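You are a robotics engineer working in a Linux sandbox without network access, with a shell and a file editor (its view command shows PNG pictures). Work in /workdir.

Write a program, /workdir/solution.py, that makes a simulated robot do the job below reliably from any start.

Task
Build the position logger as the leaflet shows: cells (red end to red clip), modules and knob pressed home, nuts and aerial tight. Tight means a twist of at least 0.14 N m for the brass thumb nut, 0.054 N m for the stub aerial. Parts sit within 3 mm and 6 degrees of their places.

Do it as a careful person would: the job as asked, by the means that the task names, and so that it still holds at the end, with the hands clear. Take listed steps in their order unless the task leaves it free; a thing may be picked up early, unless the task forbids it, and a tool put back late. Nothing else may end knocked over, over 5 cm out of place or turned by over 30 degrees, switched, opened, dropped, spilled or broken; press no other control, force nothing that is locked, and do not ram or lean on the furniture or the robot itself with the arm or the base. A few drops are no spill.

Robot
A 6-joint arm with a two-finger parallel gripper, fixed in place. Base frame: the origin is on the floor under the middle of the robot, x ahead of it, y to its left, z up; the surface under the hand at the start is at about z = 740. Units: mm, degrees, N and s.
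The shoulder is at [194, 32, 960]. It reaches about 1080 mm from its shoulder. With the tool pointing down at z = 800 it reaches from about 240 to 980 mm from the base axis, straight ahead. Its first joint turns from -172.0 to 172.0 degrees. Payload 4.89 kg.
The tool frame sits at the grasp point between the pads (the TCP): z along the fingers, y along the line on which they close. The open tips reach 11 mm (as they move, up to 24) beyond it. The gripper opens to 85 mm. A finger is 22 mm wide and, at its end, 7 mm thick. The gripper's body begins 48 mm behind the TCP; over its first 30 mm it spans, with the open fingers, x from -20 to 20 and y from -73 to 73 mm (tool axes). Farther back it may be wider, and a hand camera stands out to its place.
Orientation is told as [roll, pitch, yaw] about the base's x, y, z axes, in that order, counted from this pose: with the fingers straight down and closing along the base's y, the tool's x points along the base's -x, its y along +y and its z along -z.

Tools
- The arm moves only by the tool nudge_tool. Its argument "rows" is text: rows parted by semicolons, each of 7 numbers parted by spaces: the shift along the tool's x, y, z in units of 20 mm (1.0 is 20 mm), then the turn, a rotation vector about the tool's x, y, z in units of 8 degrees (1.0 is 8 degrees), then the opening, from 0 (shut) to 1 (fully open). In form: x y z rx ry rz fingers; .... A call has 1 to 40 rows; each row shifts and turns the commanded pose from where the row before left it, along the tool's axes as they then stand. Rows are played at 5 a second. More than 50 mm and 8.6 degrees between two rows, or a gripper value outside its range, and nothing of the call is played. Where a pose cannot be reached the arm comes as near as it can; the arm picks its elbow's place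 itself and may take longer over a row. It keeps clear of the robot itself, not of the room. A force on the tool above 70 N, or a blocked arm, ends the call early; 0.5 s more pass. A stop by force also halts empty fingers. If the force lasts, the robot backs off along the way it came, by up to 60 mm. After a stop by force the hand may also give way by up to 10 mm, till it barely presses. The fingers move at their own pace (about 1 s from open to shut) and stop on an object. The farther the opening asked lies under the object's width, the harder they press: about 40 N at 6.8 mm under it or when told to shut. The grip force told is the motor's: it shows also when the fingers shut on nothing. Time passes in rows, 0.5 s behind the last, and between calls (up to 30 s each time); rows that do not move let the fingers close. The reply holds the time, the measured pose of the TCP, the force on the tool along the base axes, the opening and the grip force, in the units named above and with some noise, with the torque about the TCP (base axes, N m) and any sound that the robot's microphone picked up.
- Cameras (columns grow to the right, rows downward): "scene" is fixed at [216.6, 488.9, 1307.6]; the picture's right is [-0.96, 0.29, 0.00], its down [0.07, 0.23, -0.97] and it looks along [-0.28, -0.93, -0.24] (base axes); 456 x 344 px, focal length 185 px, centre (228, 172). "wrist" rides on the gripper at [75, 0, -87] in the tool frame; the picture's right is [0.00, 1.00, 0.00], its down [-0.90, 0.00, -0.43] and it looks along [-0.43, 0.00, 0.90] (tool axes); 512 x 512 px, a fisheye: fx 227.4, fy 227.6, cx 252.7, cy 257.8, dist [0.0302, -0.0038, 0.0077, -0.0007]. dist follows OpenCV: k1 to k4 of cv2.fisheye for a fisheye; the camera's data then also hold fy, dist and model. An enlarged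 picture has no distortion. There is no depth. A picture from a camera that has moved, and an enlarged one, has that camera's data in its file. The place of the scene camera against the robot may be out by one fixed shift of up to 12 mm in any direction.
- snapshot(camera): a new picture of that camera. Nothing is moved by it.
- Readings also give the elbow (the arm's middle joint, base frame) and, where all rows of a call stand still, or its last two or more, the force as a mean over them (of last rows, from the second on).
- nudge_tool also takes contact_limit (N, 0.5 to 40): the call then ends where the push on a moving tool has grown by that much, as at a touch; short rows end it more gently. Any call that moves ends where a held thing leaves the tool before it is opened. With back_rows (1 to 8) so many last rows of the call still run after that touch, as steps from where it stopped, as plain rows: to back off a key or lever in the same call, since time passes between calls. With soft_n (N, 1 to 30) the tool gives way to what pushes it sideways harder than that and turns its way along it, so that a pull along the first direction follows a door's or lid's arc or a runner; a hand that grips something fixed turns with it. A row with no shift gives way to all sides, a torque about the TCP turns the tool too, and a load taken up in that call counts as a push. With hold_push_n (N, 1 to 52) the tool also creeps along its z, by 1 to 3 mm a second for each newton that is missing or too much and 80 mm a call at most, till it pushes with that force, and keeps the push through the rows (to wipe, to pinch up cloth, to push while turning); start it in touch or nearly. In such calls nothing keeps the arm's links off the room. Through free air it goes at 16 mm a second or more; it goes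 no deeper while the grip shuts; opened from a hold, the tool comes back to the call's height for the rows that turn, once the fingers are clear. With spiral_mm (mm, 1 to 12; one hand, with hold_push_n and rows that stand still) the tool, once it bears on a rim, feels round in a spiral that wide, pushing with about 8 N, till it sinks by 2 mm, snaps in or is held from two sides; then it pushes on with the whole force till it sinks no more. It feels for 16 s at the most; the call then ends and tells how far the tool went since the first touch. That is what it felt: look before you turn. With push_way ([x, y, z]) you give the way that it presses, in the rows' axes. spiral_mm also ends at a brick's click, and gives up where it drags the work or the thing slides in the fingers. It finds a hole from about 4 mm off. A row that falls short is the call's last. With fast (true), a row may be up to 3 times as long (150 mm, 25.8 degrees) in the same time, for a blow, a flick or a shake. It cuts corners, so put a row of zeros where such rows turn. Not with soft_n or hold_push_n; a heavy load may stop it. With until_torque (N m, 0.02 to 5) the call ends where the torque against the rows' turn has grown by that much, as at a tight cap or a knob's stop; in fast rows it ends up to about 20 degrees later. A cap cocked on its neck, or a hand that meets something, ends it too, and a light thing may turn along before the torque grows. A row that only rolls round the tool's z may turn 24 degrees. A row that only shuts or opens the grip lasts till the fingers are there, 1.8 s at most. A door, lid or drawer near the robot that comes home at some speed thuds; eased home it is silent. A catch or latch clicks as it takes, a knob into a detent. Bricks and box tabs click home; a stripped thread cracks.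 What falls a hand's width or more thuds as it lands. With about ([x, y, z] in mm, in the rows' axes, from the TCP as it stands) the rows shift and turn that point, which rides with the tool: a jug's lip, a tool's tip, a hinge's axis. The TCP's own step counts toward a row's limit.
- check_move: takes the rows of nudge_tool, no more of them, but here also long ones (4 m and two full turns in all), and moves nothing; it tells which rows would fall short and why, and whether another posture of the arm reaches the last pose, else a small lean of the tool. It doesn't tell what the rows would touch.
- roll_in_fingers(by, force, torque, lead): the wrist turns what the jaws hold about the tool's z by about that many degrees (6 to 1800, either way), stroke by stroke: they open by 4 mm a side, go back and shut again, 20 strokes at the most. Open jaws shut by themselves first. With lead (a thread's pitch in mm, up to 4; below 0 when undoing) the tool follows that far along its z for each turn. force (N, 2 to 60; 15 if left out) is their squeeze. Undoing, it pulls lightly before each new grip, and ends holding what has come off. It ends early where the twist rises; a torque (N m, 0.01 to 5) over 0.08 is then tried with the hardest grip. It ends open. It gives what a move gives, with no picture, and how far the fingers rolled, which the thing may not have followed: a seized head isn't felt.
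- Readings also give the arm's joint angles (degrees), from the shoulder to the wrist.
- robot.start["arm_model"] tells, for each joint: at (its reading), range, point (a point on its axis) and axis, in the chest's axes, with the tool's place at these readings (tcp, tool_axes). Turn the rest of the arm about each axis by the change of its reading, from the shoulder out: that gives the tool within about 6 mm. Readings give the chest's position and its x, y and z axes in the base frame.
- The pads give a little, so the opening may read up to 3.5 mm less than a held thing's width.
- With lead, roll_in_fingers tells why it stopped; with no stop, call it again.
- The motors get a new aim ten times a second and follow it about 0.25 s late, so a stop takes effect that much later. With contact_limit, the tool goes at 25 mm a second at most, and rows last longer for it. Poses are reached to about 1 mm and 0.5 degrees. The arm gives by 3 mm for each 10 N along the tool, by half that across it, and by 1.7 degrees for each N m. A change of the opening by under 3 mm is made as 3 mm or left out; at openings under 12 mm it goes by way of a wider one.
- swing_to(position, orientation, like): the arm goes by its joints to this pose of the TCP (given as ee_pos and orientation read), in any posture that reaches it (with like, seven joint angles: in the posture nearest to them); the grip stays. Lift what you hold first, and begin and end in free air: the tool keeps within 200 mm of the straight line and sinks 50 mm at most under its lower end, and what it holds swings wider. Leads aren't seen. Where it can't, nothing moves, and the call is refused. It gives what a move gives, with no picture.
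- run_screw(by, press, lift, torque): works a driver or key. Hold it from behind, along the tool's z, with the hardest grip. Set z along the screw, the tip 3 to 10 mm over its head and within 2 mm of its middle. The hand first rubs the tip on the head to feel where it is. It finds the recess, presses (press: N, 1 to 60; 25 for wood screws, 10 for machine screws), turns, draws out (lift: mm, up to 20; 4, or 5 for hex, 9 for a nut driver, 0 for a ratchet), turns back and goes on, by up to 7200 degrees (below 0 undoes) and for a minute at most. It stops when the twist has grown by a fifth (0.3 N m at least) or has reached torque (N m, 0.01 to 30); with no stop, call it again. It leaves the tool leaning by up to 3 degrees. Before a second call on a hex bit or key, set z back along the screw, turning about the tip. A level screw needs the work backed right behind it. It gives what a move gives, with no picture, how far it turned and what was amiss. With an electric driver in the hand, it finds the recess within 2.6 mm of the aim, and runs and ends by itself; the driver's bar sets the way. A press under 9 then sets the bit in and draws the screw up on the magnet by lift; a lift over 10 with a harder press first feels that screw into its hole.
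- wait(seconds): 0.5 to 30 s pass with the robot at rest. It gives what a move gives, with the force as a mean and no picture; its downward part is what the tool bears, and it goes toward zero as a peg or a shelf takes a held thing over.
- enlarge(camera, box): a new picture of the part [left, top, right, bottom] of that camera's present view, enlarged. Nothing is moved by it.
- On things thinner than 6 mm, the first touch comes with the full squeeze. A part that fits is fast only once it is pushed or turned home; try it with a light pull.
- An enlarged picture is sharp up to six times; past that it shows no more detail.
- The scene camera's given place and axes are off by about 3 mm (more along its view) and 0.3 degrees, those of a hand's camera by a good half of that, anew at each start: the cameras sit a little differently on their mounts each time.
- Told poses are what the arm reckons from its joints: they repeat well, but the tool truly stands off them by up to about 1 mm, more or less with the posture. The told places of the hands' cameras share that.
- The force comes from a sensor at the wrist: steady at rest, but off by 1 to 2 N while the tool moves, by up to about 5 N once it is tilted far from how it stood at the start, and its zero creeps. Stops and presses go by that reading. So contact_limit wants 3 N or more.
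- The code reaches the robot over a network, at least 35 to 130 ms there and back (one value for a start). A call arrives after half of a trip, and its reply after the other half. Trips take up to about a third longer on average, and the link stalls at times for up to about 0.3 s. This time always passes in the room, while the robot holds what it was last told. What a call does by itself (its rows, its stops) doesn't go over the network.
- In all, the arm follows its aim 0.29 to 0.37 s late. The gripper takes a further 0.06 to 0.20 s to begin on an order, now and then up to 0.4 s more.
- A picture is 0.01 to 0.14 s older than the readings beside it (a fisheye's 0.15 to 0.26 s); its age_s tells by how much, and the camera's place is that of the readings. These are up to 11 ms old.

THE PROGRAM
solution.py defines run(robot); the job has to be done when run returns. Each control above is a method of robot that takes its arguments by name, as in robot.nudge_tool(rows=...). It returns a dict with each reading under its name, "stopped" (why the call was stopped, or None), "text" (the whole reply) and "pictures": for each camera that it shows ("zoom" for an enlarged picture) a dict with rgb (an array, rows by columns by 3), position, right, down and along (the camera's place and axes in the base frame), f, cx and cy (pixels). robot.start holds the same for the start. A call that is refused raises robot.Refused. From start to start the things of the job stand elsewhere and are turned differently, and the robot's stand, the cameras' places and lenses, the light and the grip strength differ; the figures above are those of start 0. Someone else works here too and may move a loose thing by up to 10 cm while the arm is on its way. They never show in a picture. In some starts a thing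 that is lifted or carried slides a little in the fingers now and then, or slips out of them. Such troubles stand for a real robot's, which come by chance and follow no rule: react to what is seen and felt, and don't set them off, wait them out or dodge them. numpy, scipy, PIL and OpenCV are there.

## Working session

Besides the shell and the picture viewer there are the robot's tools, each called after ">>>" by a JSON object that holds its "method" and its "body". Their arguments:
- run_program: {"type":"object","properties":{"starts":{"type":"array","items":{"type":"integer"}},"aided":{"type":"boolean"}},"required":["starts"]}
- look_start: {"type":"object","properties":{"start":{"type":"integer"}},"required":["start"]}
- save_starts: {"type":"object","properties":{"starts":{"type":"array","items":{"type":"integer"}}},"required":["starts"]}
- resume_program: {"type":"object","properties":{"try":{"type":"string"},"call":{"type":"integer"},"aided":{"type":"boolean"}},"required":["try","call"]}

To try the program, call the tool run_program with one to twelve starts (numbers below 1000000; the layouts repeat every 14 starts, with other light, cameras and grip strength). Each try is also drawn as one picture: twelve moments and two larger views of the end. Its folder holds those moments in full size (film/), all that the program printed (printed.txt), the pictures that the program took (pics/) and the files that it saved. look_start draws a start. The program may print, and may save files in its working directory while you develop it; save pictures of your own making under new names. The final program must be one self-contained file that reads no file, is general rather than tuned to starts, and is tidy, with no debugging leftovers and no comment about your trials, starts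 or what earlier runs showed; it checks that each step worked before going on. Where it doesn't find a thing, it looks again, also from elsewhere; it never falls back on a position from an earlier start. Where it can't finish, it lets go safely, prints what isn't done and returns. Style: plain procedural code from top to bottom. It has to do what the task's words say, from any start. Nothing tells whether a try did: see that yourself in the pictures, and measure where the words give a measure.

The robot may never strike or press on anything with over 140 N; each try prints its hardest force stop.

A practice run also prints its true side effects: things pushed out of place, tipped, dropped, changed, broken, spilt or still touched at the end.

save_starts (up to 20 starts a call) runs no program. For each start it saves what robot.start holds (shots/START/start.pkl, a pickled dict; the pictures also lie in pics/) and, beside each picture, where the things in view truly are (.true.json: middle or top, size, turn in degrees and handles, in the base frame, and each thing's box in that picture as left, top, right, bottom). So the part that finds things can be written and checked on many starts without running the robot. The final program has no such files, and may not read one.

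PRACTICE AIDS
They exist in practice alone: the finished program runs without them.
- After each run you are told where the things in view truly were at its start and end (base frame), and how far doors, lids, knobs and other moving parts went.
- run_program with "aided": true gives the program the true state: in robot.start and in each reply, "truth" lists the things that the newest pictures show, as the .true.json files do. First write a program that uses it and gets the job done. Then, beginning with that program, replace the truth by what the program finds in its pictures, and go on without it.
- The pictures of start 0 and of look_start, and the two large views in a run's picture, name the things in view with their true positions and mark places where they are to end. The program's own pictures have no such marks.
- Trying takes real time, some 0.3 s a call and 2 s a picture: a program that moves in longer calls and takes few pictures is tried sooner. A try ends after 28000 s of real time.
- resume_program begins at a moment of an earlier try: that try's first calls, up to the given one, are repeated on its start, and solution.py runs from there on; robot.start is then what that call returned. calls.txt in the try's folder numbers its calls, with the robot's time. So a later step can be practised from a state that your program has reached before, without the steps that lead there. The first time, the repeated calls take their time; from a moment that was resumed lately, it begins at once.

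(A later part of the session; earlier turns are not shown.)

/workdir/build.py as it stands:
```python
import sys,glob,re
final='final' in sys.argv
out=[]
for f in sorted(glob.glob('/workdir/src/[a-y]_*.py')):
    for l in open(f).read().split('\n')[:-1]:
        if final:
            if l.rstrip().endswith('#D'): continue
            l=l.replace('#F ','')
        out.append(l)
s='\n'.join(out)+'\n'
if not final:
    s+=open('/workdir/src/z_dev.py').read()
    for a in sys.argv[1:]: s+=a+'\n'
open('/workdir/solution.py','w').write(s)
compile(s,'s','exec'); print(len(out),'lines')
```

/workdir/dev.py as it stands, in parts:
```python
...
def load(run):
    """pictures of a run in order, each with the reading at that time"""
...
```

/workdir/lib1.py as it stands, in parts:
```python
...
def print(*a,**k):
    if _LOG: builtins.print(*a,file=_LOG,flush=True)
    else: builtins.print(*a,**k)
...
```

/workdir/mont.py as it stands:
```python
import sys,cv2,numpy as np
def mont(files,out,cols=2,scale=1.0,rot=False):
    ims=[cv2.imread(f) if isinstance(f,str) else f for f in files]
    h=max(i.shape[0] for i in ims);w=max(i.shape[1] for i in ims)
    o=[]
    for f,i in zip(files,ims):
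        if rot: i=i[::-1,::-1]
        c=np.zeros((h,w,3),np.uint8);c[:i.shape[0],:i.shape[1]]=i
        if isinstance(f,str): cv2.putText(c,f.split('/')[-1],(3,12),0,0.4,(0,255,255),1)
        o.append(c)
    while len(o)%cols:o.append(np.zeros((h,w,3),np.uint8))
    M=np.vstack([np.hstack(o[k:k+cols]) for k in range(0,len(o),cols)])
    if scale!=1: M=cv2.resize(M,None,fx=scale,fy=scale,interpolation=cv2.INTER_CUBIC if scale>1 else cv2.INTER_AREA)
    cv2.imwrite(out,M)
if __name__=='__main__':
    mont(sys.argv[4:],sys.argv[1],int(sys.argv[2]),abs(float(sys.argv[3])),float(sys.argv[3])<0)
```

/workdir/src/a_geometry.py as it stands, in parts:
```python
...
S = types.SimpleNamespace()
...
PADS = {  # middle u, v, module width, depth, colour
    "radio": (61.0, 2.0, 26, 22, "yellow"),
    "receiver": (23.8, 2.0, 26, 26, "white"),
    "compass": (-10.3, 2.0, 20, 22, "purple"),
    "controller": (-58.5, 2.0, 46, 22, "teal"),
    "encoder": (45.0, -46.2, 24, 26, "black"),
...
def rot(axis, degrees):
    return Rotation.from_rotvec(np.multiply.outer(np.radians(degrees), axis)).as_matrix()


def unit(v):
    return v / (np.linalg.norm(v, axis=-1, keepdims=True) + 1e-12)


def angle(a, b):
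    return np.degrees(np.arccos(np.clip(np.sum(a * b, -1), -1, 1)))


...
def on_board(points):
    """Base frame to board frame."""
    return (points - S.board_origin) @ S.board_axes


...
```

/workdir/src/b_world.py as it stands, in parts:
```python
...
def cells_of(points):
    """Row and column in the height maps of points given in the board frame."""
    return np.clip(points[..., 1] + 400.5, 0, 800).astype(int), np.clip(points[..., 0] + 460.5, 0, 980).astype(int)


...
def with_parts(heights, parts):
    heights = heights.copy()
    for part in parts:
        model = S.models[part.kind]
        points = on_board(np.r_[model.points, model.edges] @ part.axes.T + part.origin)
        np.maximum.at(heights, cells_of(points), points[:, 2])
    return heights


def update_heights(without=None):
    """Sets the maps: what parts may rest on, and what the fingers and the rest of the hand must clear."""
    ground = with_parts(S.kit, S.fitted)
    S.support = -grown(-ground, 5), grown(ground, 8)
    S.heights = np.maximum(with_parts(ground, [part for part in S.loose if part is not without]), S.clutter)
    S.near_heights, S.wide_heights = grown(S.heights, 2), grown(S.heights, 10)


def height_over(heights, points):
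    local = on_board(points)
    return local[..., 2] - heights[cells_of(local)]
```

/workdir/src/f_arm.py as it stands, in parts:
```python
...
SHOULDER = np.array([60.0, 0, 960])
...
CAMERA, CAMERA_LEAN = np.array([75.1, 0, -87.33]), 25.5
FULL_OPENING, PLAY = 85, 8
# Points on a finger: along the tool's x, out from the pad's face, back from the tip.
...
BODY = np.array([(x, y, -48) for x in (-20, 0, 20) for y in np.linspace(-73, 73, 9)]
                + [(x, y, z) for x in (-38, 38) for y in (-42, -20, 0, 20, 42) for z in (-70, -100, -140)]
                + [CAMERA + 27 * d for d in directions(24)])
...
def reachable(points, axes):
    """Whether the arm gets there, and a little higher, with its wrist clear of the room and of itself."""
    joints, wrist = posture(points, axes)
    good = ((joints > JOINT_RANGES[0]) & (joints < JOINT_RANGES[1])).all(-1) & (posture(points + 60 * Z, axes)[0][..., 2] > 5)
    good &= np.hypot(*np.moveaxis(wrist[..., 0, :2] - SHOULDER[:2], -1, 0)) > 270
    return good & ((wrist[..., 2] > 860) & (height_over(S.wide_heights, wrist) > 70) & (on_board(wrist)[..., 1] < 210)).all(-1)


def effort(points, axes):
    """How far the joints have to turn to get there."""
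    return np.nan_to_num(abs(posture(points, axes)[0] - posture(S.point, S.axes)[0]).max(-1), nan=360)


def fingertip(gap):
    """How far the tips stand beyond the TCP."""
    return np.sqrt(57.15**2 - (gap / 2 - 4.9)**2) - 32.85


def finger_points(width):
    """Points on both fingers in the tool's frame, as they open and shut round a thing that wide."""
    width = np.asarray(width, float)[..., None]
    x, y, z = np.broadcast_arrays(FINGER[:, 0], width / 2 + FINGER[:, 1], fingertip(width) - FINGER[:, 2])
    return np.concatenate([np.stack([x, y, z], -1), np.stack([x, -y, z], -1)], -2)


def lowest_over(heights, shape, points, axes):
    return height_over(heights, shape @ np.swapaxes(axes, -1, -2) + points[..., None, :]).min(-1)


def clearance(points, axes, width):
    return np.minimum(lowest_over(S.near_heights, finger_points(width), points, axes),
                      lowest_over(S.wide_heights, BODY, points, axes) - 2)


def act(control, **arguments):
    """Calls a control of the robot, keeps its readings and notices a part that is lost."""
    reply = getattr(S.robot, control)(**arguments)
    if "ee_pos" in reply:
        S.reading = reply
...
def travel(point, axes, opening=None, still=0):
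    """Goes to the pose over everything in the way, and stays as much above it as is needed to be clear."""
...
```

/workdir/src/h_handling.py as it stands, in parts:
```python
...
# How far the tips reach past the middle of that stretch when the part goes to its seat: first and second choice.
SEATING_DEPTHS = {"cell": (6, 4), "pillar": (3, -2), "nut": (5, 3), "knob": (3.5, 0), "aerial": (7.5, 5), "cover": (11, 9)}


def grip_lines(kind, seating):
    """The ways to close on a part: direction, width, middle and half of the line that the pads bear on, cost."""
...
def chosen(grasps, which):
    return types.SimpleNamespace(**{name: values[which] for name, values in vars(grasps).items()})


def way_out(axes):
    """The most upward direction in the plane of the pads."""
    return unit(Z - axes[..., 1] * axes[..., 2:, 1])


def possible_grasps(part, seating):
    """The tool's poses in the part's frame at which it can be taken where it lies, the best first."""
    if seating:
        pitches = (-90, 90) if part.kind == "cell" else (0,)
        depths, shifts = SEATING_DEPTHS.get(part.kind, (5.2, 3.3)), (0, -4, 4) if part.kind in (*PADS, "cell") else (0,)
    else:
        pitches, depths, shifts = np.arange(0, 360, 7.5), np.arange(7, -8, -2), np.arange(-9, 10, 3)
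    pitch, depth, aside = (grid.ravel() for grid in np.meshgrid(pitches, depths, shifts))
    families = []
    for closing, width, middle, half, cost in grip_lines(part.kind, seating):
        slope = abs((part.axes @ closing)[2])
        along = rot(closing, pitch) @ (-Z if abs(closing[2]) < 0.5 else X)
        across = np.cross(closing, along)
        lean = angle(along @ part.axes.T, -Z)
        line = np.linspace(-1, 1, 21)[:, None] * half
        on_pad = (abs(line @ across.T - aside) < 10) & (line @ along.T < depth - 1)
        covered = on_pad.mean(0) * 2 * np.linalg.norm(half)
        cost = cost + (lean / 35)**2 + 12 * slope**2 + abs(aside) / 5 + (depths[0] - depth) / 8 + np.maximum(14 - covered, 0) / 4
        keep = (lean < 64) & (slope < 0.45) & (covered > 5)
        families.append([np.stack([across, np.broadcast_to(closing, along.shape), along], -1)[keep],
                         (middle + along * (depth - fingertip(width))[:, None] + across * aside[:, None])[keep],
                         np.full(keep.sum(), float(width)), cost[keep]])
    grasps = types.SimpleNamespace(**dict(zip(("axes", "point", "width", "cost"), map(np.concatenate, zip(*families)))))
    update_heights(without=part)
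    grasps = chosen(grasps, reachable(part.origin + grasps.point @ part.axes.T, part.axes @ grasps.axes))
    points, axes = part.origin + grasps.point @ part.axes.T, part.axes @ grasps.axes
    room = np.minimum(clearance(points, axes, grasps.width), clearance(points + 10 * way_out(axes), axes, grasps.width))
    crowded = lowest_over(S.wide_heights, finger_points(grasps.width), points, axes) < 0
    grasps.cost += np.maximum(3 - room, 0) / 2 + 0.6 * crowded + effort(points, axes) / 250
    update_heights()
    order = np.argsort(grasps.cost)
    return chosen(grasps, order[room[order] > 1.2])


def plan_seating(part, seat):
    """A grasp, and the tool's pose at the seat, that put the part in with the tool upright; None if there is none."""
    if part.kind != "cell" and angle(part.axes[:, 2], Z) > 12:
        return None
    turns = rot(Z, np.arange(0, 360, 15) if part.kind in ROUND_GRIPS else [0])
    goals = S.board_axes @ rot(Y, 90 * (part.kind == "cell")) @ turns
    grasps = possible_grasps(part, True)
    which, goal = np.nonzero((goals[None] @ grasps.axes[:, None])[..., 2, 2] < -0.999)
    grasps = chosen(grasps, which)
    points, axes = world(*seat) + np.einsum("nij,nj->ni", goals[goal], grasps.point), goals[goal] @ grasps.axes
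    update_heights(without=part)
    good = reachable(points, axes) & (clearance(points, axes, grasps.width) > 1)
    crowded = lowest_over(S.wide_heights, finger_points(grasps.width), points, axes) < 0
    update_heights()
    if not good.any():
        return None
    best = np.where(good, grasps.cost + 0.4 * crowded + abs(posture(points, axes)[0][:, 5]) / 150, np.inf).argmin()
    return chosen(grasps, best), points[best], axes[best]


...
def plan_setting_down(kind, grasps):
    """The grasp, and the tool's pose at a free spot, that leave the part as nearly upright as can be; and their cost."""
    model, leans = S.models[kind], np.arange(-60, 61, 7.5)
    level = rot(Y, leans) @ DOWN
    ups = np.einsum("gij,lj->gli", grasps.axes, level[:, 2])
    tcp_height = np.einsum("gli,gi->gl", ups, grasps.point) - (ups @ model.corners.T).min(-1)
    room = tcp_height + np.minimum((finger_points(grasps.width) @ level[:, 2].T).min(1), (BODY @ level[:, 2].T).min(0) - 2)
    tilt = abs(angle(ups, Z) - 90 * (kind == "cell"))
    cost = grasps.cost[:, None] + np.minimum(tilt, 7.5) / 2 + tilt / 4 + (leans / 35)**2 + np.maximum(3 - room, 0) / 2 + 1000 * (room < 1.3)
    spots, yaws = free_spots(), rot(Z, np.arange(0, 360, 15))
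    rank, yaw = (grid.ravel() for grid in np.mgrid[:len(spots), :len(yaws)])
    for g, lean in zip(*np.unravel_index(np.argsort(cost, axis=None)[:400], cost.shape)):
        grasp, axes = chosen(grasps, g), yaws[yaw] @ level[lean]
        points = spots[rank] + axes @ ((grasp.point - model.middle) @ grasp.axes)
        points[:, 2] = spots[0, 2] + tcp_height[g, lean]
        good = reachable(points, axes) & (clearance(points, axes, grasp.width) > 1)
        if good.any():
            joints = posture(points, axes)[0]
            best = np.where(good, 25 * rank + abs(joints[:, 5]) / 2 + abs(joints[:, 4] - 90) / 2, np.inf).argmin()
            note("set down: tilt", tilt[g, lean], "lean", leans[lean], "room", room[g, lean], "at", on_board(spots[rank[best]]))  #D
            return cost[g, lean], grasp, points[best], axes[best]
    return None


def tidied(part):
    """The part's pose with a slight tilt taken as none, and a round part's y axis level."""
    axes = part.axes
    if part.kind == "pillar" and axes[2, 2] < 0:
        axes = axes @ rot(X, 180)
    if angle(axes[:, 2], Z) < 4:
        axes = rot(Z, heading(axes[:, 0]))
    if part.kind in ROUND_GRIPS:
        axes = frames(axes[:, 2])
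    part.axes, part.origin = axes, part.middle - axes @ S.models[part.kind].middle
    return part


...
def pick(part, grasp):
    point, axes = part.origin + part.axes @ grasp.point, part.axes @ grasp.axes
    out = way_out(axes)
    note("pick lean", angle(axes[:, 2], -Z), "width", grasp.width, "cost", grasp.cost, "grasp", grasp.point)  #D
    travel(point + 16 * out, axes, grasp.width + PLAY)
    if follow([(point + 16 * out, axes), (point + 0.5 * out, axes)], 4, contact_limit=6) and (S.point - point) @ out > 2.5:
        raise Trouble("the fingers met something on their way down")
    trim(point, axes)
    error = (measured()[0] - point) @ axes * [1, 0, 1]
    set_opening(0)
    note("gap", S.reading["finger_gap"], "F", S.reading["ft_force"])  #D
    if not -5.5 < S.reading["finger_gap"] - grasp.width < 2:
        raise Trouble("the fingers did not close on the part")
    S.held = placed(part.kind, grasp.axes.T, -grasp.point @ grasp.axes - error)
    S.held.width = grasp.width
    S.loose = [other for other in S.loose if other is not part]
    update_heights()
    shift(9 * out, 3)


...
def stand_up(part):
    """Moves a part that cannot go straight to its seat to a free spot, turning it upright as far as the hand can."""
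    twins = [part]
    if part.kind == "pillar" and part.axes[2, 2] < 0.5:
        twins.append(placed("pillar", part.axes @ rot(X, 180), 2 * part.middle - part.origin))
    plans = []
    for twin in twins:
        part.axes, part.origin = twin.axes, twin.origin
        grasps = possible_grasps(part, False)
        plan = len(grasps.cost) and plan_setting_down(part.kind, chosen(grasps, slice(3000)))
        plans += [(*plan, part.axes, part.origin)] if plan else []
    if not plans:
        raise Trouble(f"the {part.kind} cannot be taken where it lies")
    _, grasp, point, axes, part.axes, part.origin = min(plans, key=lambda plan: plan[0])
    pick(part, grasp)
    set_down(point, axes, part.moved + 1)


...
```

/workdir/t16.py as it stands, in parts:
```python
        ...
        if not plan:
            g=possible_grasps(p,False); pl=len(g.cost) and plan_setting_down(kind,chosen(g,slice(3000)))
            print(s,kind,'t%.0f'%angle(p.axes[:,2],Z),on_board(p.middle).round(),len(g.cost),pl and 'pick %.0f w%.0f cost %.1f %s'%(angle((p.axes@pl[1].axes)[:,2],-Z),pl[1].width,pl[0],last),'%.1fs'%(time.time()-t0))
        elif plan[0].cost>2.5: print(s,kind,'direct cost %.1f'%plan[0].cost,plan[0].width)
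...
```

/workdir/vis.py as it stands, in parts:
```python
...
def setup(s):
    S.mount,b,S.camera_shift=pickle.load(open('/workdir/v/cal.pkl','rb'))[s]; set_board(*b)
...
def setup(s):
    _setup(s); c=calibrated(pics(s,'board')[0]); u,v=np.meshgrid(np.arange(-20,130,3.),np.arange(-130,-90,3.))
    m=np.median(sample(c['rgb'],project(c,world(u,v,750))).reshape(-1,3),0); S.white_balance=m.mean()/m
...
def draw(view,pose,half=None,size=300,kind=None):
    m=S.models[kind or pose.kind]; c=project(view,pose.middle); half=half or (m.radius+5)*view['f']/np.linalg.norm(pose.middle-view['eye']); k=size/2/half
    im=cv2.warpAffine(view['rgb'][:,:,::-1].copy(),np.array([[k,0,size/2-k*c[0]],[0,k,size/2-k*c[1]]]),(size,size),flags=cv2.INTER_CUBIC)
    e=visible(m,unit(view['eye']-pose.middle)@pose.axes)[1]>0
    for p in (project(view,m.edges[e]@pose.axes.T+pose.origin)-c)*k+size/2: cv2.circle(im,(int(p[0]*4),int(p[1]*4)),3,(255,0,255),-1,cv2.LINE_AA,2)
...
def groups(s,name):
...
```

```bash
cd /workdir; python - <<'E'
s=open('src/f_arm.py').read()
a=s.index("FULL_OPENING, PLAY");b=s.index("BODY = ")
s=s[:a]+'''FULL_OPENING, PLAY, TIGHT_PLAY = 85, 8, 4.5
# Points on a finger: along the tool's x, back from the tip, its thickness there, and how far through that.
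FINGER = np.array([(x, 0, 7, through) for x in np.linspace(-11, 11, 7) for through in (0.1, 0.55, 1)]
                  + [(x, back, thick, through) for back, thick in ((4, 7), (9, 7), (15, 10), (22, 13), (30, 15), (39, 23), (48, 31))
                     for x in (-11, 0, 11) for through in (0.1, 0.55, 1)])
'''+s[b:]
s=s.replace('''def finger_points(width):''','''def finger_points(width, play=PLAY):''')
s=s.replace('''    x, y, z = np.broadcast_arrays(FINGER[:, 0], width / 2 + FINGER[:, 1], fingertip(width) - FINGER[:, 2])
''','''    x, back, thick, through = FINGER.T
    x, y, z = np.broadcast_arrays(x, width / 2 + through * (thick + play / 2), fingertip(width) - back)
''')
s=s.replace('''def clearance(points, axes, width):
    return np.minimum(lowest_over(S.near_heights, finger_points(width), points, axes),
                      lowest_over(S.wide_heights, BODY, points, axes) - 2)
''','''def clearance(points, axes, width):
    return np.minimum(lowest_over(S.near_heights, finger_points(width), points, axes),
                      lowest_over(S.wide_heights, BODY, points, axes) - 2)


def tight_clearance(points, axes, width):
    return np.minimum(lowest_over(S.heights, finger_points(width, TIGHT_PLAY), points, axes),
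                      lowest_over(S.wide_heights, BODY, points, axes))
''')
open('src/f_arm.py','w').write(s)
s=open('src/b_world.py').read()
s=s.replace('''        np.maximum.at(heights, cells_of(points), points[:, 2])
''','''        np.maximum.at(heights, cells_of(points), points[:, 2])
''')
open('src/b_world.py','w').write(s)
s=open('src/h_handling.py').read()
s=s.replace("np.arange(7, -8, -2), np.arange(-9, 10, 3)","np.array([7, 5, 3, 2, 1, 0, -1, -3, -5, -7]), np.arange(-12, 13, 3)")
s=s.replace("(line @ along.T < depth - 1)","(line @ along.T < depth - 0.8)")
s=s.replace("np.maximum(14 - covered, 0) / 4\n","np.maximum(14 - covered, 0) / 4\n        cost += np.maximum(2.5 - (depth - (line @ along.T).min(0)), 0) * 3\n")
s=s.replace("(covered > 5)","(covered > 4)")
a=s.index("    grasps = chosen(grasps, reachable(part.origin");b=s.index("def plan_seating")
s=s[:a]+'''    points, axes = part.origin + grasps.point @ part.axes.T, part.axes @ grasps.axes
    corners = finger_points(grasps.width, TIGHT_PLAY)[:, [0, 20, 84, 104]]
    keep = reachable(points, axes) & (lowest_over(S.heights, corners, points, axes) > 0)
    grasps, points, axes = chosen(grasps, keep), points[keep], axes[keep]
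    room, tight = (np.minimum(measure(points, axes, grasps.width), measure(points + 10 * way_out(axes), axes, grasps.width))
                   for measure in (clearance, tight_clearance))
    crowded = lowest_over(S.wide_heights, finger_points(grasps.width), points, axes) < 0
    grasps.play = np.where(room > 0, PLAY, TIGHT_PLAY)
    grasps.cost += 4 * (room <= 0) + np.maximum(2.5 - np.where(room > 0, room, tight), 0) + 0.6 * crowded + effort(points, axes) / 250
    update_heights()
    order = np.argsort(grasps.cost)
    return chosen(grasps, order[tight[order] > 0] if not seating else order[room[order] > 0.8])


'''+s[b:]
s=s.replace('''    cost = grasps.cost[:, None] + np.minimum(tilt, 7.5) / 2 + tilt / 4 + (leans / 35)**2 + np.maximum(3 - room, 0) / 2 + 1000 * (room < 1.3)
''','''    cost = np.interp(tilt, [0, 7.5, 16, 30, 100, 120, 180], [0, 2.5, 5, 14, 17, 22, 45]) + grasps.cost[:, None]
    cost += (leans / 35)**2 + np.maximum(3 - room, 0) / 2 + 1000 * (room < 1.3)
''')
s=s.replace('''            best = np.where(good, 25 * rank + abs(joints[:, 5]) / 2 + abs(joints[:, 4] - 90) / 2, np.inf).argmin()
''','''            outward = (axes @ grasp.axes[2] * unit((points - SHOULDER) * [1, 1, 0])).sum(1)
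            awkward = 25 * rank + abs(joints[:, 5]) / 3 + abs(joints[:, 4] - 90) / 3 + 150 * abs(outward + 0.2) * (tilt[g, lean] > 25)
            best = np.where(good, awkward, np.inf).argmin()
''')
s=s.replace('''    part.axes, part.origin = axes, part.middle - axes @ S.models[part.kind].middle
''','''    model = S.models[part.kind]
    sunk = -height_over(S.support[0], (model.corners - model.middle) @ axes.T + part.middle).min()
    part.middle = part.middle + np.clip(sunk, 0, 2) * Z
    part.axes, part.origin = axes, part.middle - axes @ model.middle
''')
s=s.replace("travel(point + 16 * out, axes, grasp.width + PLAY)","travel(point + 16 * out, axes, grasp.width + grasp.play)")
s=s.replace('''"cost", grasp.cost,''','''"play", grasp.play, "cost", grasp.cost,''')
s=s.replace("measure(points, axes, grasps.width), measure(points + 10","gauge(points, axes, grasps.width), gauge(points + 10").replace("for measure in (clearance","for gauge in (clearance")
open('src/h_handling.py','w').write(s)
E
python build.py; sed -i "s/'pick %.0f w%.0f cost %.1f %s'%(angle((p.axes@pl\[1\].axes)\[:,2\],-Z),pl\[1\].width,pl\[0\],last)/'pick %.0f w%.0f play%.0f g%.1f %s'%(angle((p.axes@pl[1].axes)[:,2],-Z),pl[1].width,pl[1].play,pl[1].cost,last[10:38])/" t16.py; python t16.py | awk '!/play8 g[0-3]\..*tilt 0.0/'
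```

```text
1430 lines
prepare 2.9053125381469727
0 encoder t109 [332. -46. 749.] 0 0 0.1s
0 nut t91 [ 329. -196.  750.] 789 pick 1 w19 play8 g2.3 tilt 67.5 lean -22.5 room 2. 0.3s
1 radio t0 [319. -11. 747.] 71 pick 0 w22 play8 g7.9 tilt 0.0 lean 0.0 room 10.1  0.3s
1 receiver t51 [138. 103. 753.] 0 0 0.1s
1 encoder t131 [314.  45. 755.] 603 pick 4 w26 play8 g0.8 tilt 97.5 lean -37.5 room 2. 0.2s
1 pillar t88 [  46. -221.  746.] 444 pick 28 w10 play8 g5.1 tilt 0.0 lean 60.0 room 3.0  0.2s
1 nut t179 [  79. -234.  747.] 2482 pick 61 w19 play8 g8.2 tilt 97.5 lean -22.5 room 1. 0.4s
1 nut t90 [-162. -224.  750.] 1406 pick 60 w19 play8 g7.2 tilt 0.0 lean -30.0 room 1.7 0.3s
2 radio t0 [322. -65. 747.] 159 pick 15 w22 play8 g7.2 tilt 0.0 lean 15.0 room 8.5  0.3s
2 receiver t0 [ 213. -216.  748.] 152 pick 15 w26 play8 g7.1 tilt 0.0 lean 15.0 room 8.5  0.3s
2 controller t52 [262. 109. 747.] 170 pick 1 w46 play8 g5.4 tilt 0.0 lean 52.5 room 1.9  0.2s
2 encoder t109 [215.   1. 759.] 536 pick 4 w26 play8 g0.4 tilt 82.5 lean -22.5 room 3. 0.2s
2 nut t90 [-128. -225.  750.] 1236 pick 60 w19 play8 g7.2 tilt 0.0 lean -30.0 room 1.7 0.3s
2 nut t90 [  22. -223.  750.] 1344 pick 60 w19 play8 g7.3 tilt 0.0 lean -30.0 room 1.7 0.3s
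3 receiver t0 [179. 108. 748.] 164 pick 15 w26 play8 g5.9 tilt 0.0 lean 15.0 room 7.5  0.3s
3 controller t0 [318.  21. 747.] 159 pick 8 w46 play8 g5.1 tilt 0.0 lean 7.5 room 8.7 a 0.3s
3 encoder t109 [336. -88. 749.] 1070 pick 41 w26 play8 g6.0 tilt 7.5 lean 60.0 room 1.8  0.2s
3 charger t174 [ 115. -235.  747.] 103 pick 17 w22 play8 g6.4 tilt 97.5 lean 60.0 room 3.0 0.2s
3 nut t92 [ -97. -225.  750.] 1168 pick 9 w19 play8 g2.7 tilt 22.5 lean 60.0 room 2.8 0.2s
4 encoder t109 [248.  12. 759.] 1220 pick 49 w26 play8 g5.9 tilt 0.0 lean 60.0 room 4.1  0.2s
4 charger t0 [ 141. -217.  747.] 245 pick 0 w22 play8 g8.0 tilt 0.0 lean 0.0 room 10.1  0.3s
4 pillar t88 [  42. -223.  746.] 457 pick 28 w10 play8 g4.4 tilt 0.0 lean 60.0 room 3.0  0.2s
5 controller t52 [325.  50. 747.] 38 pick 15 w46 play8 g5.7 tilt 7.5 lean 60.0 room 4.4  0.2s
5 encoder t109 [238. -40. 759.] 1537 pick 64 w26 play8 g7.8 tilt 0.0 lean -45.0 room 3.4 0.3s
5 pillar t88 [  98. -218.  746.] 354 pick 36 w10 play8 g4.8 tilt 0.0 lean 52.5 room 5.1  0.2s
6 screen direct cost 3.4 35.0
6 nut t91 [ -72. -219.  750.] 822 pick 61 w19 play8 g7.3 tilt 0.0 lean -30.0 room 1.7 0.2s
7 encoder t109 [ 333. -106.  749.] 576 pick 3 w26 play8 g1.4 tilt 97.5 lean -15.0 room 3. 0.2s
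7 pillar t88 [  -5. -222.  746.] 472 pick 28 w10 play8 g4.4 tilt 0.0 lean 60.0 room 3.0  0.3s
8 encoder t109 [284.  38. 759.] 846 pick 4 w26 play8 g0.9 tilt 82.5 lean -22.5 room 6. 0.2s
8 nut t92 [-153. -216.  750.] 501 pick 17 w19 play8 g4.2 tilt 15.0 lean 60.0 room 5.2 0.2s
9 radio t0 [295. 113. 747.] 0 0 0.2s
9 encoder t109 [ 256. -125.  759.] 964 pick 42 w26 play8 g5.9 tilt 7.5 lean 60.0 room 2.8  0.2s
10 encoder t99 [243.  -3. 761.] 609 pick 39 w26 play8 g5.0 tilt 0.0 lean 60.0 room 4.1  0.2s
10 pillar t88 [  87. -222.  746.] 519 pick 28 w10 play8 g4.2 tilt 0.0 lean 60.0 room 3.0  0.2s
10 nut t91 [  23. -219.  750.] 845 pick 61 w19 play8 g7.4 tilt 0.0 lean -30.0 room 1.7 0.2s
10 nut t54 [ -24. -214.  749.] 1140 pick 32 w19 play8 g4.4 tilt 0.0 lean 22.5 room 3.5  0.3s
11 encoder t109 [297.  85. 759.] 248 pick 42 w26 play8 g2.3 tilt 7.5 lean 60.0 room 1.9  0.2s
11 nut t55 [  58. -214.  749.] 960 pick 25 w19 play8 g4.4 tilt 0.0 lean 30.0 room 3.2  0.3s
12 encoder t109 [ 256. -118.  759.] 1538 pick 49 w26 play8 g4.8 tilt 7.5 lean 52.5 room 1.9  0.3s
12 charger t0 [191. 107. 747.] 215 pick 8 w22 play8 g4.3 tilt 0.0 lean 7.5 room 8.7 a 0.3s
12 pillar t89 [ -95. -226.  746.] 676 pick 29 w10 play8 g4.5 tilt 0.0 lean 60.0 room 3.0  0.2s
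13 encoder t109 [ 299. -124.  759.] 837 pick 27 w26 play8 g3.3 tilt 22.5 lean 60.0 room 2.6 0.2s
```

```bash
cd /workdir; cat > t17.py <<'E'
from vis import *
o=[]
for s,k in ((0,'encoder'),(1,'receiver'),(9,'radio')):
    setup(s); p=[r[2] for r in pickle.load(open(f'v/fit_{k}.pkl','rb')) if r[0]==s][0]
    print(s,k,on_board(p.middle),'\n',(S.board_axes.T@p.axes).T,'radial',unit((p.middle-SHOULDER)*[1,1,0])@S.board_axes, np.linalg.norm((p.middle-SHOULDER)[:2]))
    o+=[draw(v,p,half=250,size=400) for v in groups(s,k)[0][1]]
mont(o,'v/a.png',3)
E
python t17.py
```

```text
0 encoder [332.05 -45.77 748.52] 
 [[-0.1   0.31  0.94]
 [ 0.96  0.29  0.  ]
 [-0.27  0.9  -0.33]] radial [0.88 0.47 0.  ] 952.4796933394693
1 receiver [138.05 103.34 752.73] 
 [[-0.79 -0.39  0.48]
 [ 0.62 -0.5   0.61]
 [ 0.    0.78  0.63]] radial [0.74 0.67 0.  ] 808.0672878744554
9 radio [295.5  113.11 747.26] 
 [[-0.45  0.89  0.  ]
 [-0.89 -0.45 -0.  ]
 [-0.   -0.    1.  ]] radial [0.71 0.71 0.  ] 996.3876897392018
```

View /workdir/v/a.png

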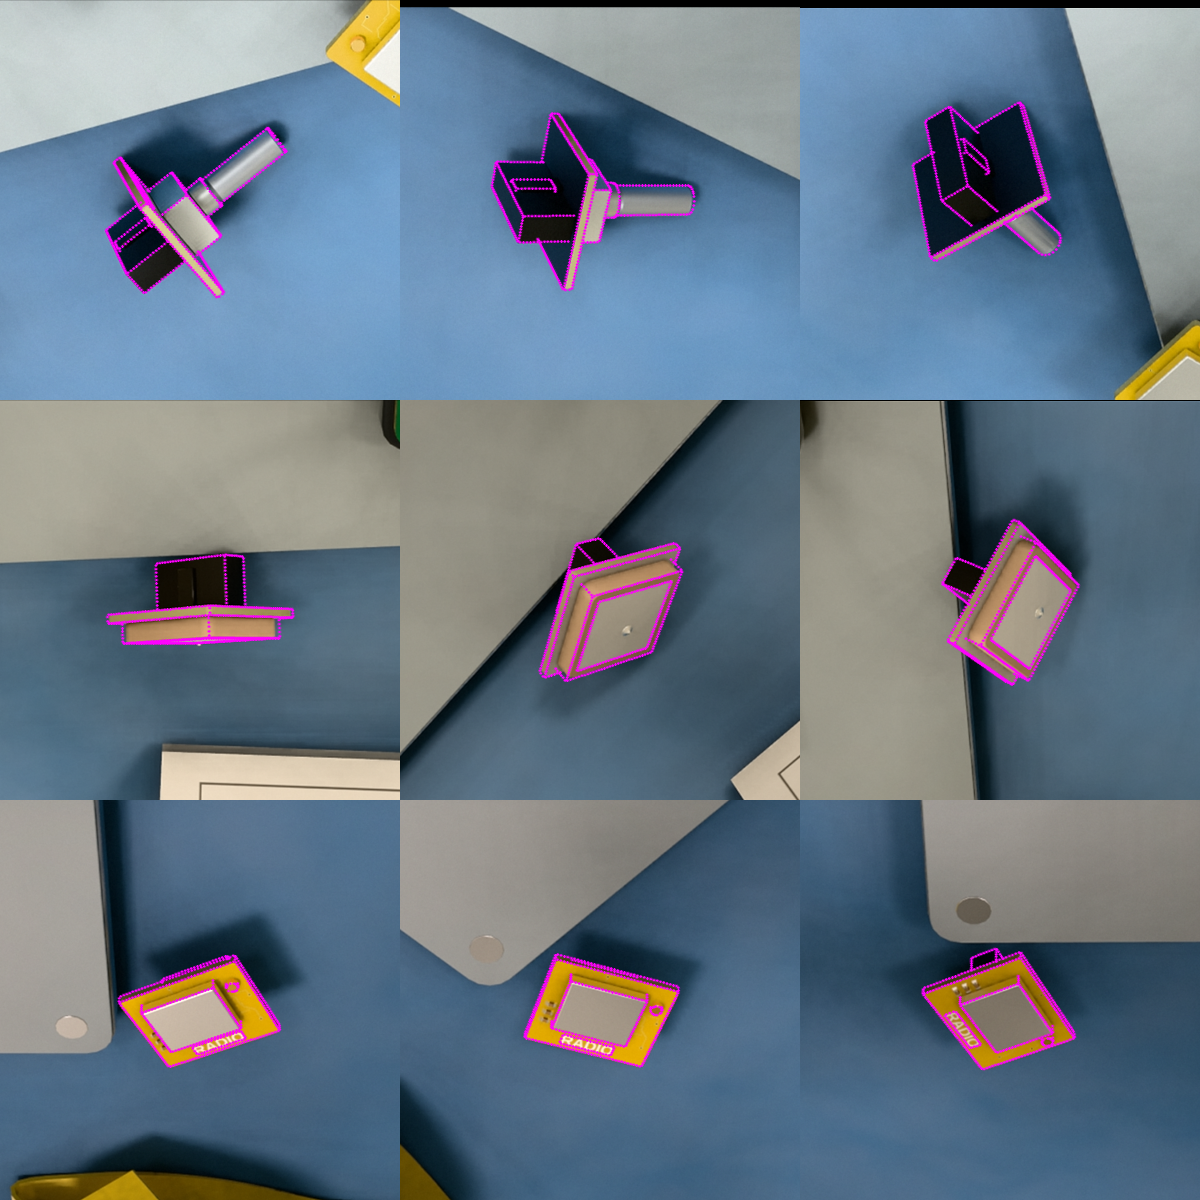

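```bash
cd /workdir; python - <<'E'
s=open('src/h_handling.py').read()
a=s.index("def possible_grasps");b=s.index("def plan_seating")
s=s[:a]+'''def grasps_along(part, grip_line, skew, pitch, depth, aside):
    """Grasps on one grip line: pitched about the closing direction, reaching past its middle, and set off to the side.

    axes and point are the tool's pose in the part's frame once it is held. With a skew the
    fingers meet the part at that slant, and turn it as they shut."""
    closing, width, middle, half, cost = grip_line
    along = rot(closing, pitch) @ (-Z if abs(closing[2]) < 0.5 else X)
    across = np.cross(closing, along)
    slant = Rotation.from_rotvec(skew[0] * unit(half) + skew[1] * np.cross(closing, unit(half)), degrees=True).as_matrix()
    lean, slope = angle(along @ (part.axes @ slant).T, -Z), abs((part.axes @ slant @ closing)[2])
    lines = (np.linspace(-1, 1, 21)[:, None] * half + np.array([closing, -closing])[:, None] * width / 2) @ slant
    overlap = np.where(abs(lines @ across.T - aside) < 10, depth - lines @ along.T, 0)
    covered = (overlap > 0.8).mean(1).min(0) * 2 * np.linalg.norm(half)
    cost += (lean / 35)**2 + 12 * slope**2 + abs(aside) / 5 + (depth.max() - depth) / 8 + np.hypot(*skew) / 6
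    cost += np.maximum(14 - covered, 0) / 4 + 3 * np.maximum(2.8 - overlap.max(1).min(0), 0)
    keep = (lean < 64) & (slope < 0.62) & (covered > 4)
    axes = np.stack([across, np.broadcast_to(closing, along.shape), along], -1)[keep]
    offset = (along * (depth - fingertip(width))[:, None] + across * aside[:, None])[keep]
    return dict(axes=axes, point=middle + offset, width=np.full(len(axes), float(width)), cost=cost[keep],
                tool_axes=part.axes @ slant @ axes, tool_point=part.origin + (middle + offset @ slant.T) @ part.axes.T,
                span=np.full(len(axes), max(width, 2 * abs(lines @ closing).max())))


def possible_grasps(part, seating, skews=((0, 0),)):
    """The grasps by which a part can be taken where it lies, the best first."""
    if seating:
        pitches = (-90, 90) if part.kind == "cell" else (0,)
        depths, shifts = SEATING_DEPTHS.get(part.kind, (5.2, 3.3)), (0, -4, 4) if part.kind in (*PADS, "cell") else (0,)
    else:
        pitches, depths, shifts = np.arange(0, 360, 7.5), (7, 5, 3, 2, 1, 0, -1, -3, -5, -7), np.arange(-12, 13, 3)
    choices = [grid.ravel() for grid in np.meshgrid(pitches, depths, shifts)]
    families = [grasps_along(part, line, skew, *choices) for line in grip_lines(part.kind, seating) for skew in skews]
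    grasps = types.SimpleNamespace(**{name: np.concatenate([family[name] for family in families]) for name in families[0]})
    update_heights(without=part)
    tips = finger_points(grasps.span, TIGHT_PLAY, FINGER[[0, 20]])
    grasps = chosen(grasps, lowest_over(S.heights, tips, grasps.tool_point, grasps.tool_axes) > 0)
    grasps = chosen(grasps, reachable(grasps.tool_point, grasps.tool_axes))
    grasps = chosen(grasps, np.argsort(grasps.cost)[:20000])
    points, axes = grasps.tool_point, grasps.tool_axes
    room, tight = (np.minimum(gauge(points, axes, grasps.span), gauge(points + 10 * way_out(axes), axes, grasps.span))
                   for gauge in (clearance, tight_clearance))
    crowded = lowest_over(S.wide_heights, finger_points(grasps.span), points, axes) < 0
    grasps.opening = grasps.span + np.where(room > 0, PLAY, TIGHT_PLAY)
    grasps.cost += 4 * (room <= 0) + np.maximum(2.5 - np.where(room > 0, room, tight), 0) + 0.6 * crowded + effort(points, axes) / 250
    update_heights()
    order = np.argsort(grasps.cost)
    return chosen(grasps, order[room[order] > 0.8] if seating else order[tight[order] > 0])


'''+s[b:]
s=s.replace('''    point, axes = part.origin + part.axes @ grasp.point, part.axes @ grasp.axes
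    out = way_out(axes)''','''    point, axes = grasp.tool_point, grasp.tool_axes
    out = way_out(axes)''')
s=s.replace("grasp.width + grasp.play)","grasp.opening)").replace('"play", grasp.play,','"opening", grasp.opening,')
s=s.replace("if not -5.5 < S.reading[\"finger_gap\"] - grasp.width < 2:","if not grasp.width - 5.5 < S.reading[\"finger_gap\"] < grasp.span + 2:")
s=s.replace('''        grasps = possible_grasps(part, False)
''','''        grasps = possible_grasps(part, False)
        if grasps.cost.min(initial=99) > 4:
            grasps = possible_grasps(part, False, SKEWS)
''')
s=s.replace('''        plans += [(*plan, part.axes, part.origin)] if plan else []''','''        plans += [plan] if plan else []''')
s=s.replace("_, grasp, point, axes, part.axes, part.origin = min(","_, grasp, point, axes = min(")
s=s.replace('''"cover": (11, 9)}
''','''"cover": (11, 9)}
SKEWS = [(a, b) for a in (-20, -10, 0, 10, 20) for b in (-20, -10, 0, 10, 20) if np.hypot(a, b) < 23]
''')
open('src/h_handling.py','w').write(s)
s=open('src/f_arm.py').read()
s=s.replace("def finger_points(width, play=PLAY):","def finger_points(width, play=PLAY, samples=FINGER):").replace("through = FINGER.T","through = samples.T")
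open('src/f_arm.py','w').write(s)
s=open('t16.py').read()
s=s.replace("g=possible_grasps(p,False); pl","g=possible_grasps(p,False); g=g if g.cost.min(initial=99)<=4 else possible_grasps(p,False,SKEWS); pl").replace("angle((p.axes@pl[1].axes)[:,2],-Z),pl[1].width,pl[1].play","angle(pl[1].tool_axes[:,2],-Z),pl[1].width,pl[1].opening-pl[1].width").replace("last[10:38])","last[10:38]+' skew %.0f'%angle(pl[1].tool_axes[:,1],p.axes@pl[1].axes[:,1]))")
open('t16.py','w').write(s)
E
python build.py; python t16.py | awk '!/skew 0/ || !/g[0-5]\./'
```

```text
1443 lines
prepare 2.851442337036133
0 encoder t109 [332. -46. 749.] 1813 pick 35 w26 play7 g14.4 tilt 15.0 lean 60.0 room 2.8 skew 22 0.6s
1 radio t0 [319. -11. 747.] 655 pick 0 w22 play16 g7.0 tilt 0.0 lean 0.0 room 4.1 a skew 20 0.6s
1 receiver t51 [138. 103. 753.] 5902 pick 20 w26 play12 g6.0 tilt 0.0 lean -30.0 room 3.9 skew 14 0.9s
1 nut t179 [  79. -234.  747.] 2482 pick 61 w19 play8 g8.2 tilt 97.5 lean -22.5 room 1. skew 0 0.4s
1 nut t90 [-162. -224.  750.] 1406 pick 60 w19 play8 g7.2 tilt 0.0 lean -30.0 room 1.7 skew 0 0.3s
2 radio t0 [322. -65. 747.] 1542 pick 19 w22 play12 g6.2 tilt 0.0 lean 15.0 room 5.4  skew 14 0.8s
2 receiver t0 [ 213. -216.  748.] 1914 pick 18 w26 play8 g6.5 tilt 0.0 lean 15.0 room 5.4  skew 10 0.9s
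2 controller t52 [262. 109. 747.] 976 pick 11 w46 play11 g5.6 tilt 0.0 lean -45.0 room 2.7 skew 10 0.4s
2 nut t90 [-128. -225.  750.] 1236 pick 60 w19 play8 g7.2 tilt 0.0 lean -30.0 room 1.7 skew 0 0.3s
2 nut t90 [  22. -223.  750.] 1344 pick 60 w19 play8 g7.3 tilt 0.0 lean -30.0 room 1.7 skew 0 0.3s
3 encoder t109 [336. -88. 749.] 1070 pick 41 w26 play8 g6.0 tilt 7.5 lean 60.0 room 1.8  skew 0 0.2s
3 charger t174 [ 115. -235.  747.] 103 pick 17 w22 play8 g6.4 tilt 97.5 lean 60.0 room 3.0 skew 0 0.2s
4 charger t0 [ 141. -217.  747.] 2889 pick 12 w22 play8 g6.4 tilt 0.0 lean -7.5 room 6.3  skew 10 1.0s
5 controller t52 [325.  50. 747.] 232 pick 8 w46 play10 g8.2 tilt 0.0 lean 60.0 room 3.3  skew 14 0.4s
5 encoder t109 [238. -40. 759.] 1537 pick 64 w26 play8 g7.8 tilt 0.0 lean -45.0 room 3.4 skew 0 0.3s
6 screen direct cost 3.4 35.0
6 nut t91 [ -72. -219.  750.] 822 pick 61 w19 play8 g7.3 tilt 0.0 lean -30.0 room 1.7 skew 0 0.3s
9 radio t0 [295. 113. 747.] 361 pick 38 w22 play16 g5.9 tilt 0.0 lean -37.5 room 2.6 skew 20 0.5s
10 nut t91 [  23. -219.  750.] 845 pick 61 w19 play8 g7.4 tilt 0.0 lean -30.0 room 1.7 skew 0 0.3s
```

```bash
cd /workdir && ls && wc -l src/*.py && cat build.py && cat src/z_dev.py
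```

```text
ba.py
ba2.py
ba3.py
build.py
cache.py
dev.py
exp_data.py
k.py
lib0.py
lib1.py
m.py
mont.py
pics
runs
shots
solution.py
src
start0
t1.py
t10.py
t11.py
t12.py
t13.py
t14.py
t15.py
t16.py
t17.py
t2.py
t3.py
t4.py
t5.py
t6.py
t7.py
t8.py
t9.py
v
vis.py
   79 src/a_geometry.py
   47 src/b_world.py
  118 src/c_camera.py
  147 src/d_models.py
  233 src/e_fit.py
  206 src/f_arm.py
  181 src/g_survey.py
  245 src/h_handling.py
  187 src/i_job.py
   79 src/z_dev.py
 1522 total
import sys,glob,re
final='final' in sys.argv
out=[]
for f in sorted(glob.glob('/workdir/src/[a-y]_*.py')):
    for l in open(f).read().split('\n')[:-1]:
        if final:
            if l.rstrip().endswith('#D'): continue
            l=l.replace('#F ','')
        out.append(l)
s='\n'.join(out)+'\n'
if not final:
    s+=open('/workdir/src/z_dev.py').read()
    for a in sys.argv[1:]: s+=a+'\n'
open('/workdir/solution.py','w').write(s)
compile(s,'s','exec'); print(len(out),'lines')


# ---------------------------------------------------------------- DEV ONLY
import pickle, time, os
np.set_printoptions(precision=2, suppress=True, linewidth=200)
DEV = types.SimpleNamespace(out=None, calls=0, pics=0, t0=time.time(), log=[])
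RESUME, LAST_STEP = None, 99


def note(*args, keep=None):
    if DEV.out is None:
        DEV.out = open("out.txt", "w")
    tag = ""
    if keep and len(keep) == 2:
        views, pose = keep
        m, ims = S.models[pose.kind], []
        for view in views:
            c = project(view, pose.middle); half = min((m.radius + 10) * view["f"] / np.linalg.norm(pose.middle - view["eye"]), 256); k = 150 / half
            im = cv2.warpAffine(view["rgb"][:, :, ::-1].copy(), np.array([[k, 0, 150 - k * c[0]], [0, k, 150 - k * c[1]]]), (300, 300), flags=cv2.INTER_CUBIC)
            e = visible(m, unit(view["eye"] - pose.middle) @ pose.axes)[1] > 0
            for p in ((project(view, m.edges[e] @ pose.axes.T + pose.origin) - c) * k + 150)[::2]:
                cv2.circle(im, (int(p[0] * 4), int(p[1] * 4)), 3, (255, 0, 255), -1, cv2.LINE_AA, 2)
            ims.append(im)
        DEV.pics += 1; tag = f"[o{DEV.pics:03d}]"
        cv2.imwrite(f"o{DEV.pics:03d}.jpg", np.hstack(ims))
        DEV.log.append((DEV.calls, args[0], [{k: v for k, v in view.items() if k not in ("rgb", "colours")} for view in views], vars(pose).copy(), S.held and vars(S.held).copy(), measured()))
    elif keep:
        cv2.imwrite(f"map{DEV.calls}.png", np.clip((S.heights[::-1] - 735) * 3, 0, 255).astype(np.uint8))
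    print(f"{DEV.calls} {S.reading['time']:.0f}s", *[f"{a:.2f}" if isinstance(a, (float, np.floating)) else a for a in args], tag, file=DEV.out, flush=True)


def describe(p):
    return f"{p.kind} {on_board(p.middle).round(1)} tilt {angle(p.axes[:, 2], Z):.0f} s{p.score:.0f} e{p.edge:.2f} c{p.colour:.2f} lead {p.lead:.0f}"


def state(tag, point):
    r = S.reading
    extra = [l[:110] for l in r["text"].split("\n") if l.startswith(("heard", "stopped", "the tool went", "fingers rolled"))]
    note("  ", tag, (measured()[0] - point) @ S.board_axes, "F", r["ft_force"], "gap", r["finger_gap"], *[l for l in extra if "changed by as much" not in l])


def logged(robot):
    class Proxy:
        start, Refused = robot.start, robot.Refused

        def __getattr__(self, name):
            def call(**kw):
                DEV.calls += 1
                r = getattr(robot, name)(**kw)
                if "ee_pos" in r and (r["stopped"] and "as much as was asked" not in r["stopped"] and "spiral_mm" not in kw or "heard" in r["text"] and "snap" not in r["text"]):
                    note("!!", name, r["stopped"], [l for l in r["text"].split("\n") if "heard" in l], on_board(np.array(r["ee_pos"])), r["ft_force"], r["finger_gap"])
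                if "ee_pos" in r and name == "nudge_tool" and len(kw) == 1 and not r["stopped"] and np.linalg.norm(S.point - r["ee_pos"]) > 4:
                    note("!! off", S.point - r["ee_pos"], r["joint angles"])
                return r
            return call
    return Proxy()


KEEP = "mount camera_shift camera_axes board board_origin board_axes white_balance loose fitted clutter lens point axes opening".split()


def checkpoint(done):
    note("STEP", done, STEPS[done][0], f"real {time.time() - DEV.t0:.0f}")
    kept = {k: getattr(S, k) for k in KEEP}
    kept["lens"] = {k: v for k, v in S.lens.items() if k != "rgb"}
    kept["clutter"] = cv2.imencode(".png", S.clutter.astype(np.uint16))[1]
    pickle.dump((kept, DEV.calls), open(f"step{done}.pkl", "wb"))
    pickle.dump(DEV.log, open("fits.pkl", "wb"))
    return done <= LAST_STEP


def resume():
    if not RESUME:
        return 0
    kept, DEV.calls = pickle.load(open(f"/workdir/runs/{RESUME[0]}/step{RESUME[1]}.pkl", "rb"))
    kept["clutter"] = cv2.imdecode(kept["clutter"], -1).astype(np.float32)
    vars(S).update(kept)
    update_heights()
    return RESUME[1]
```

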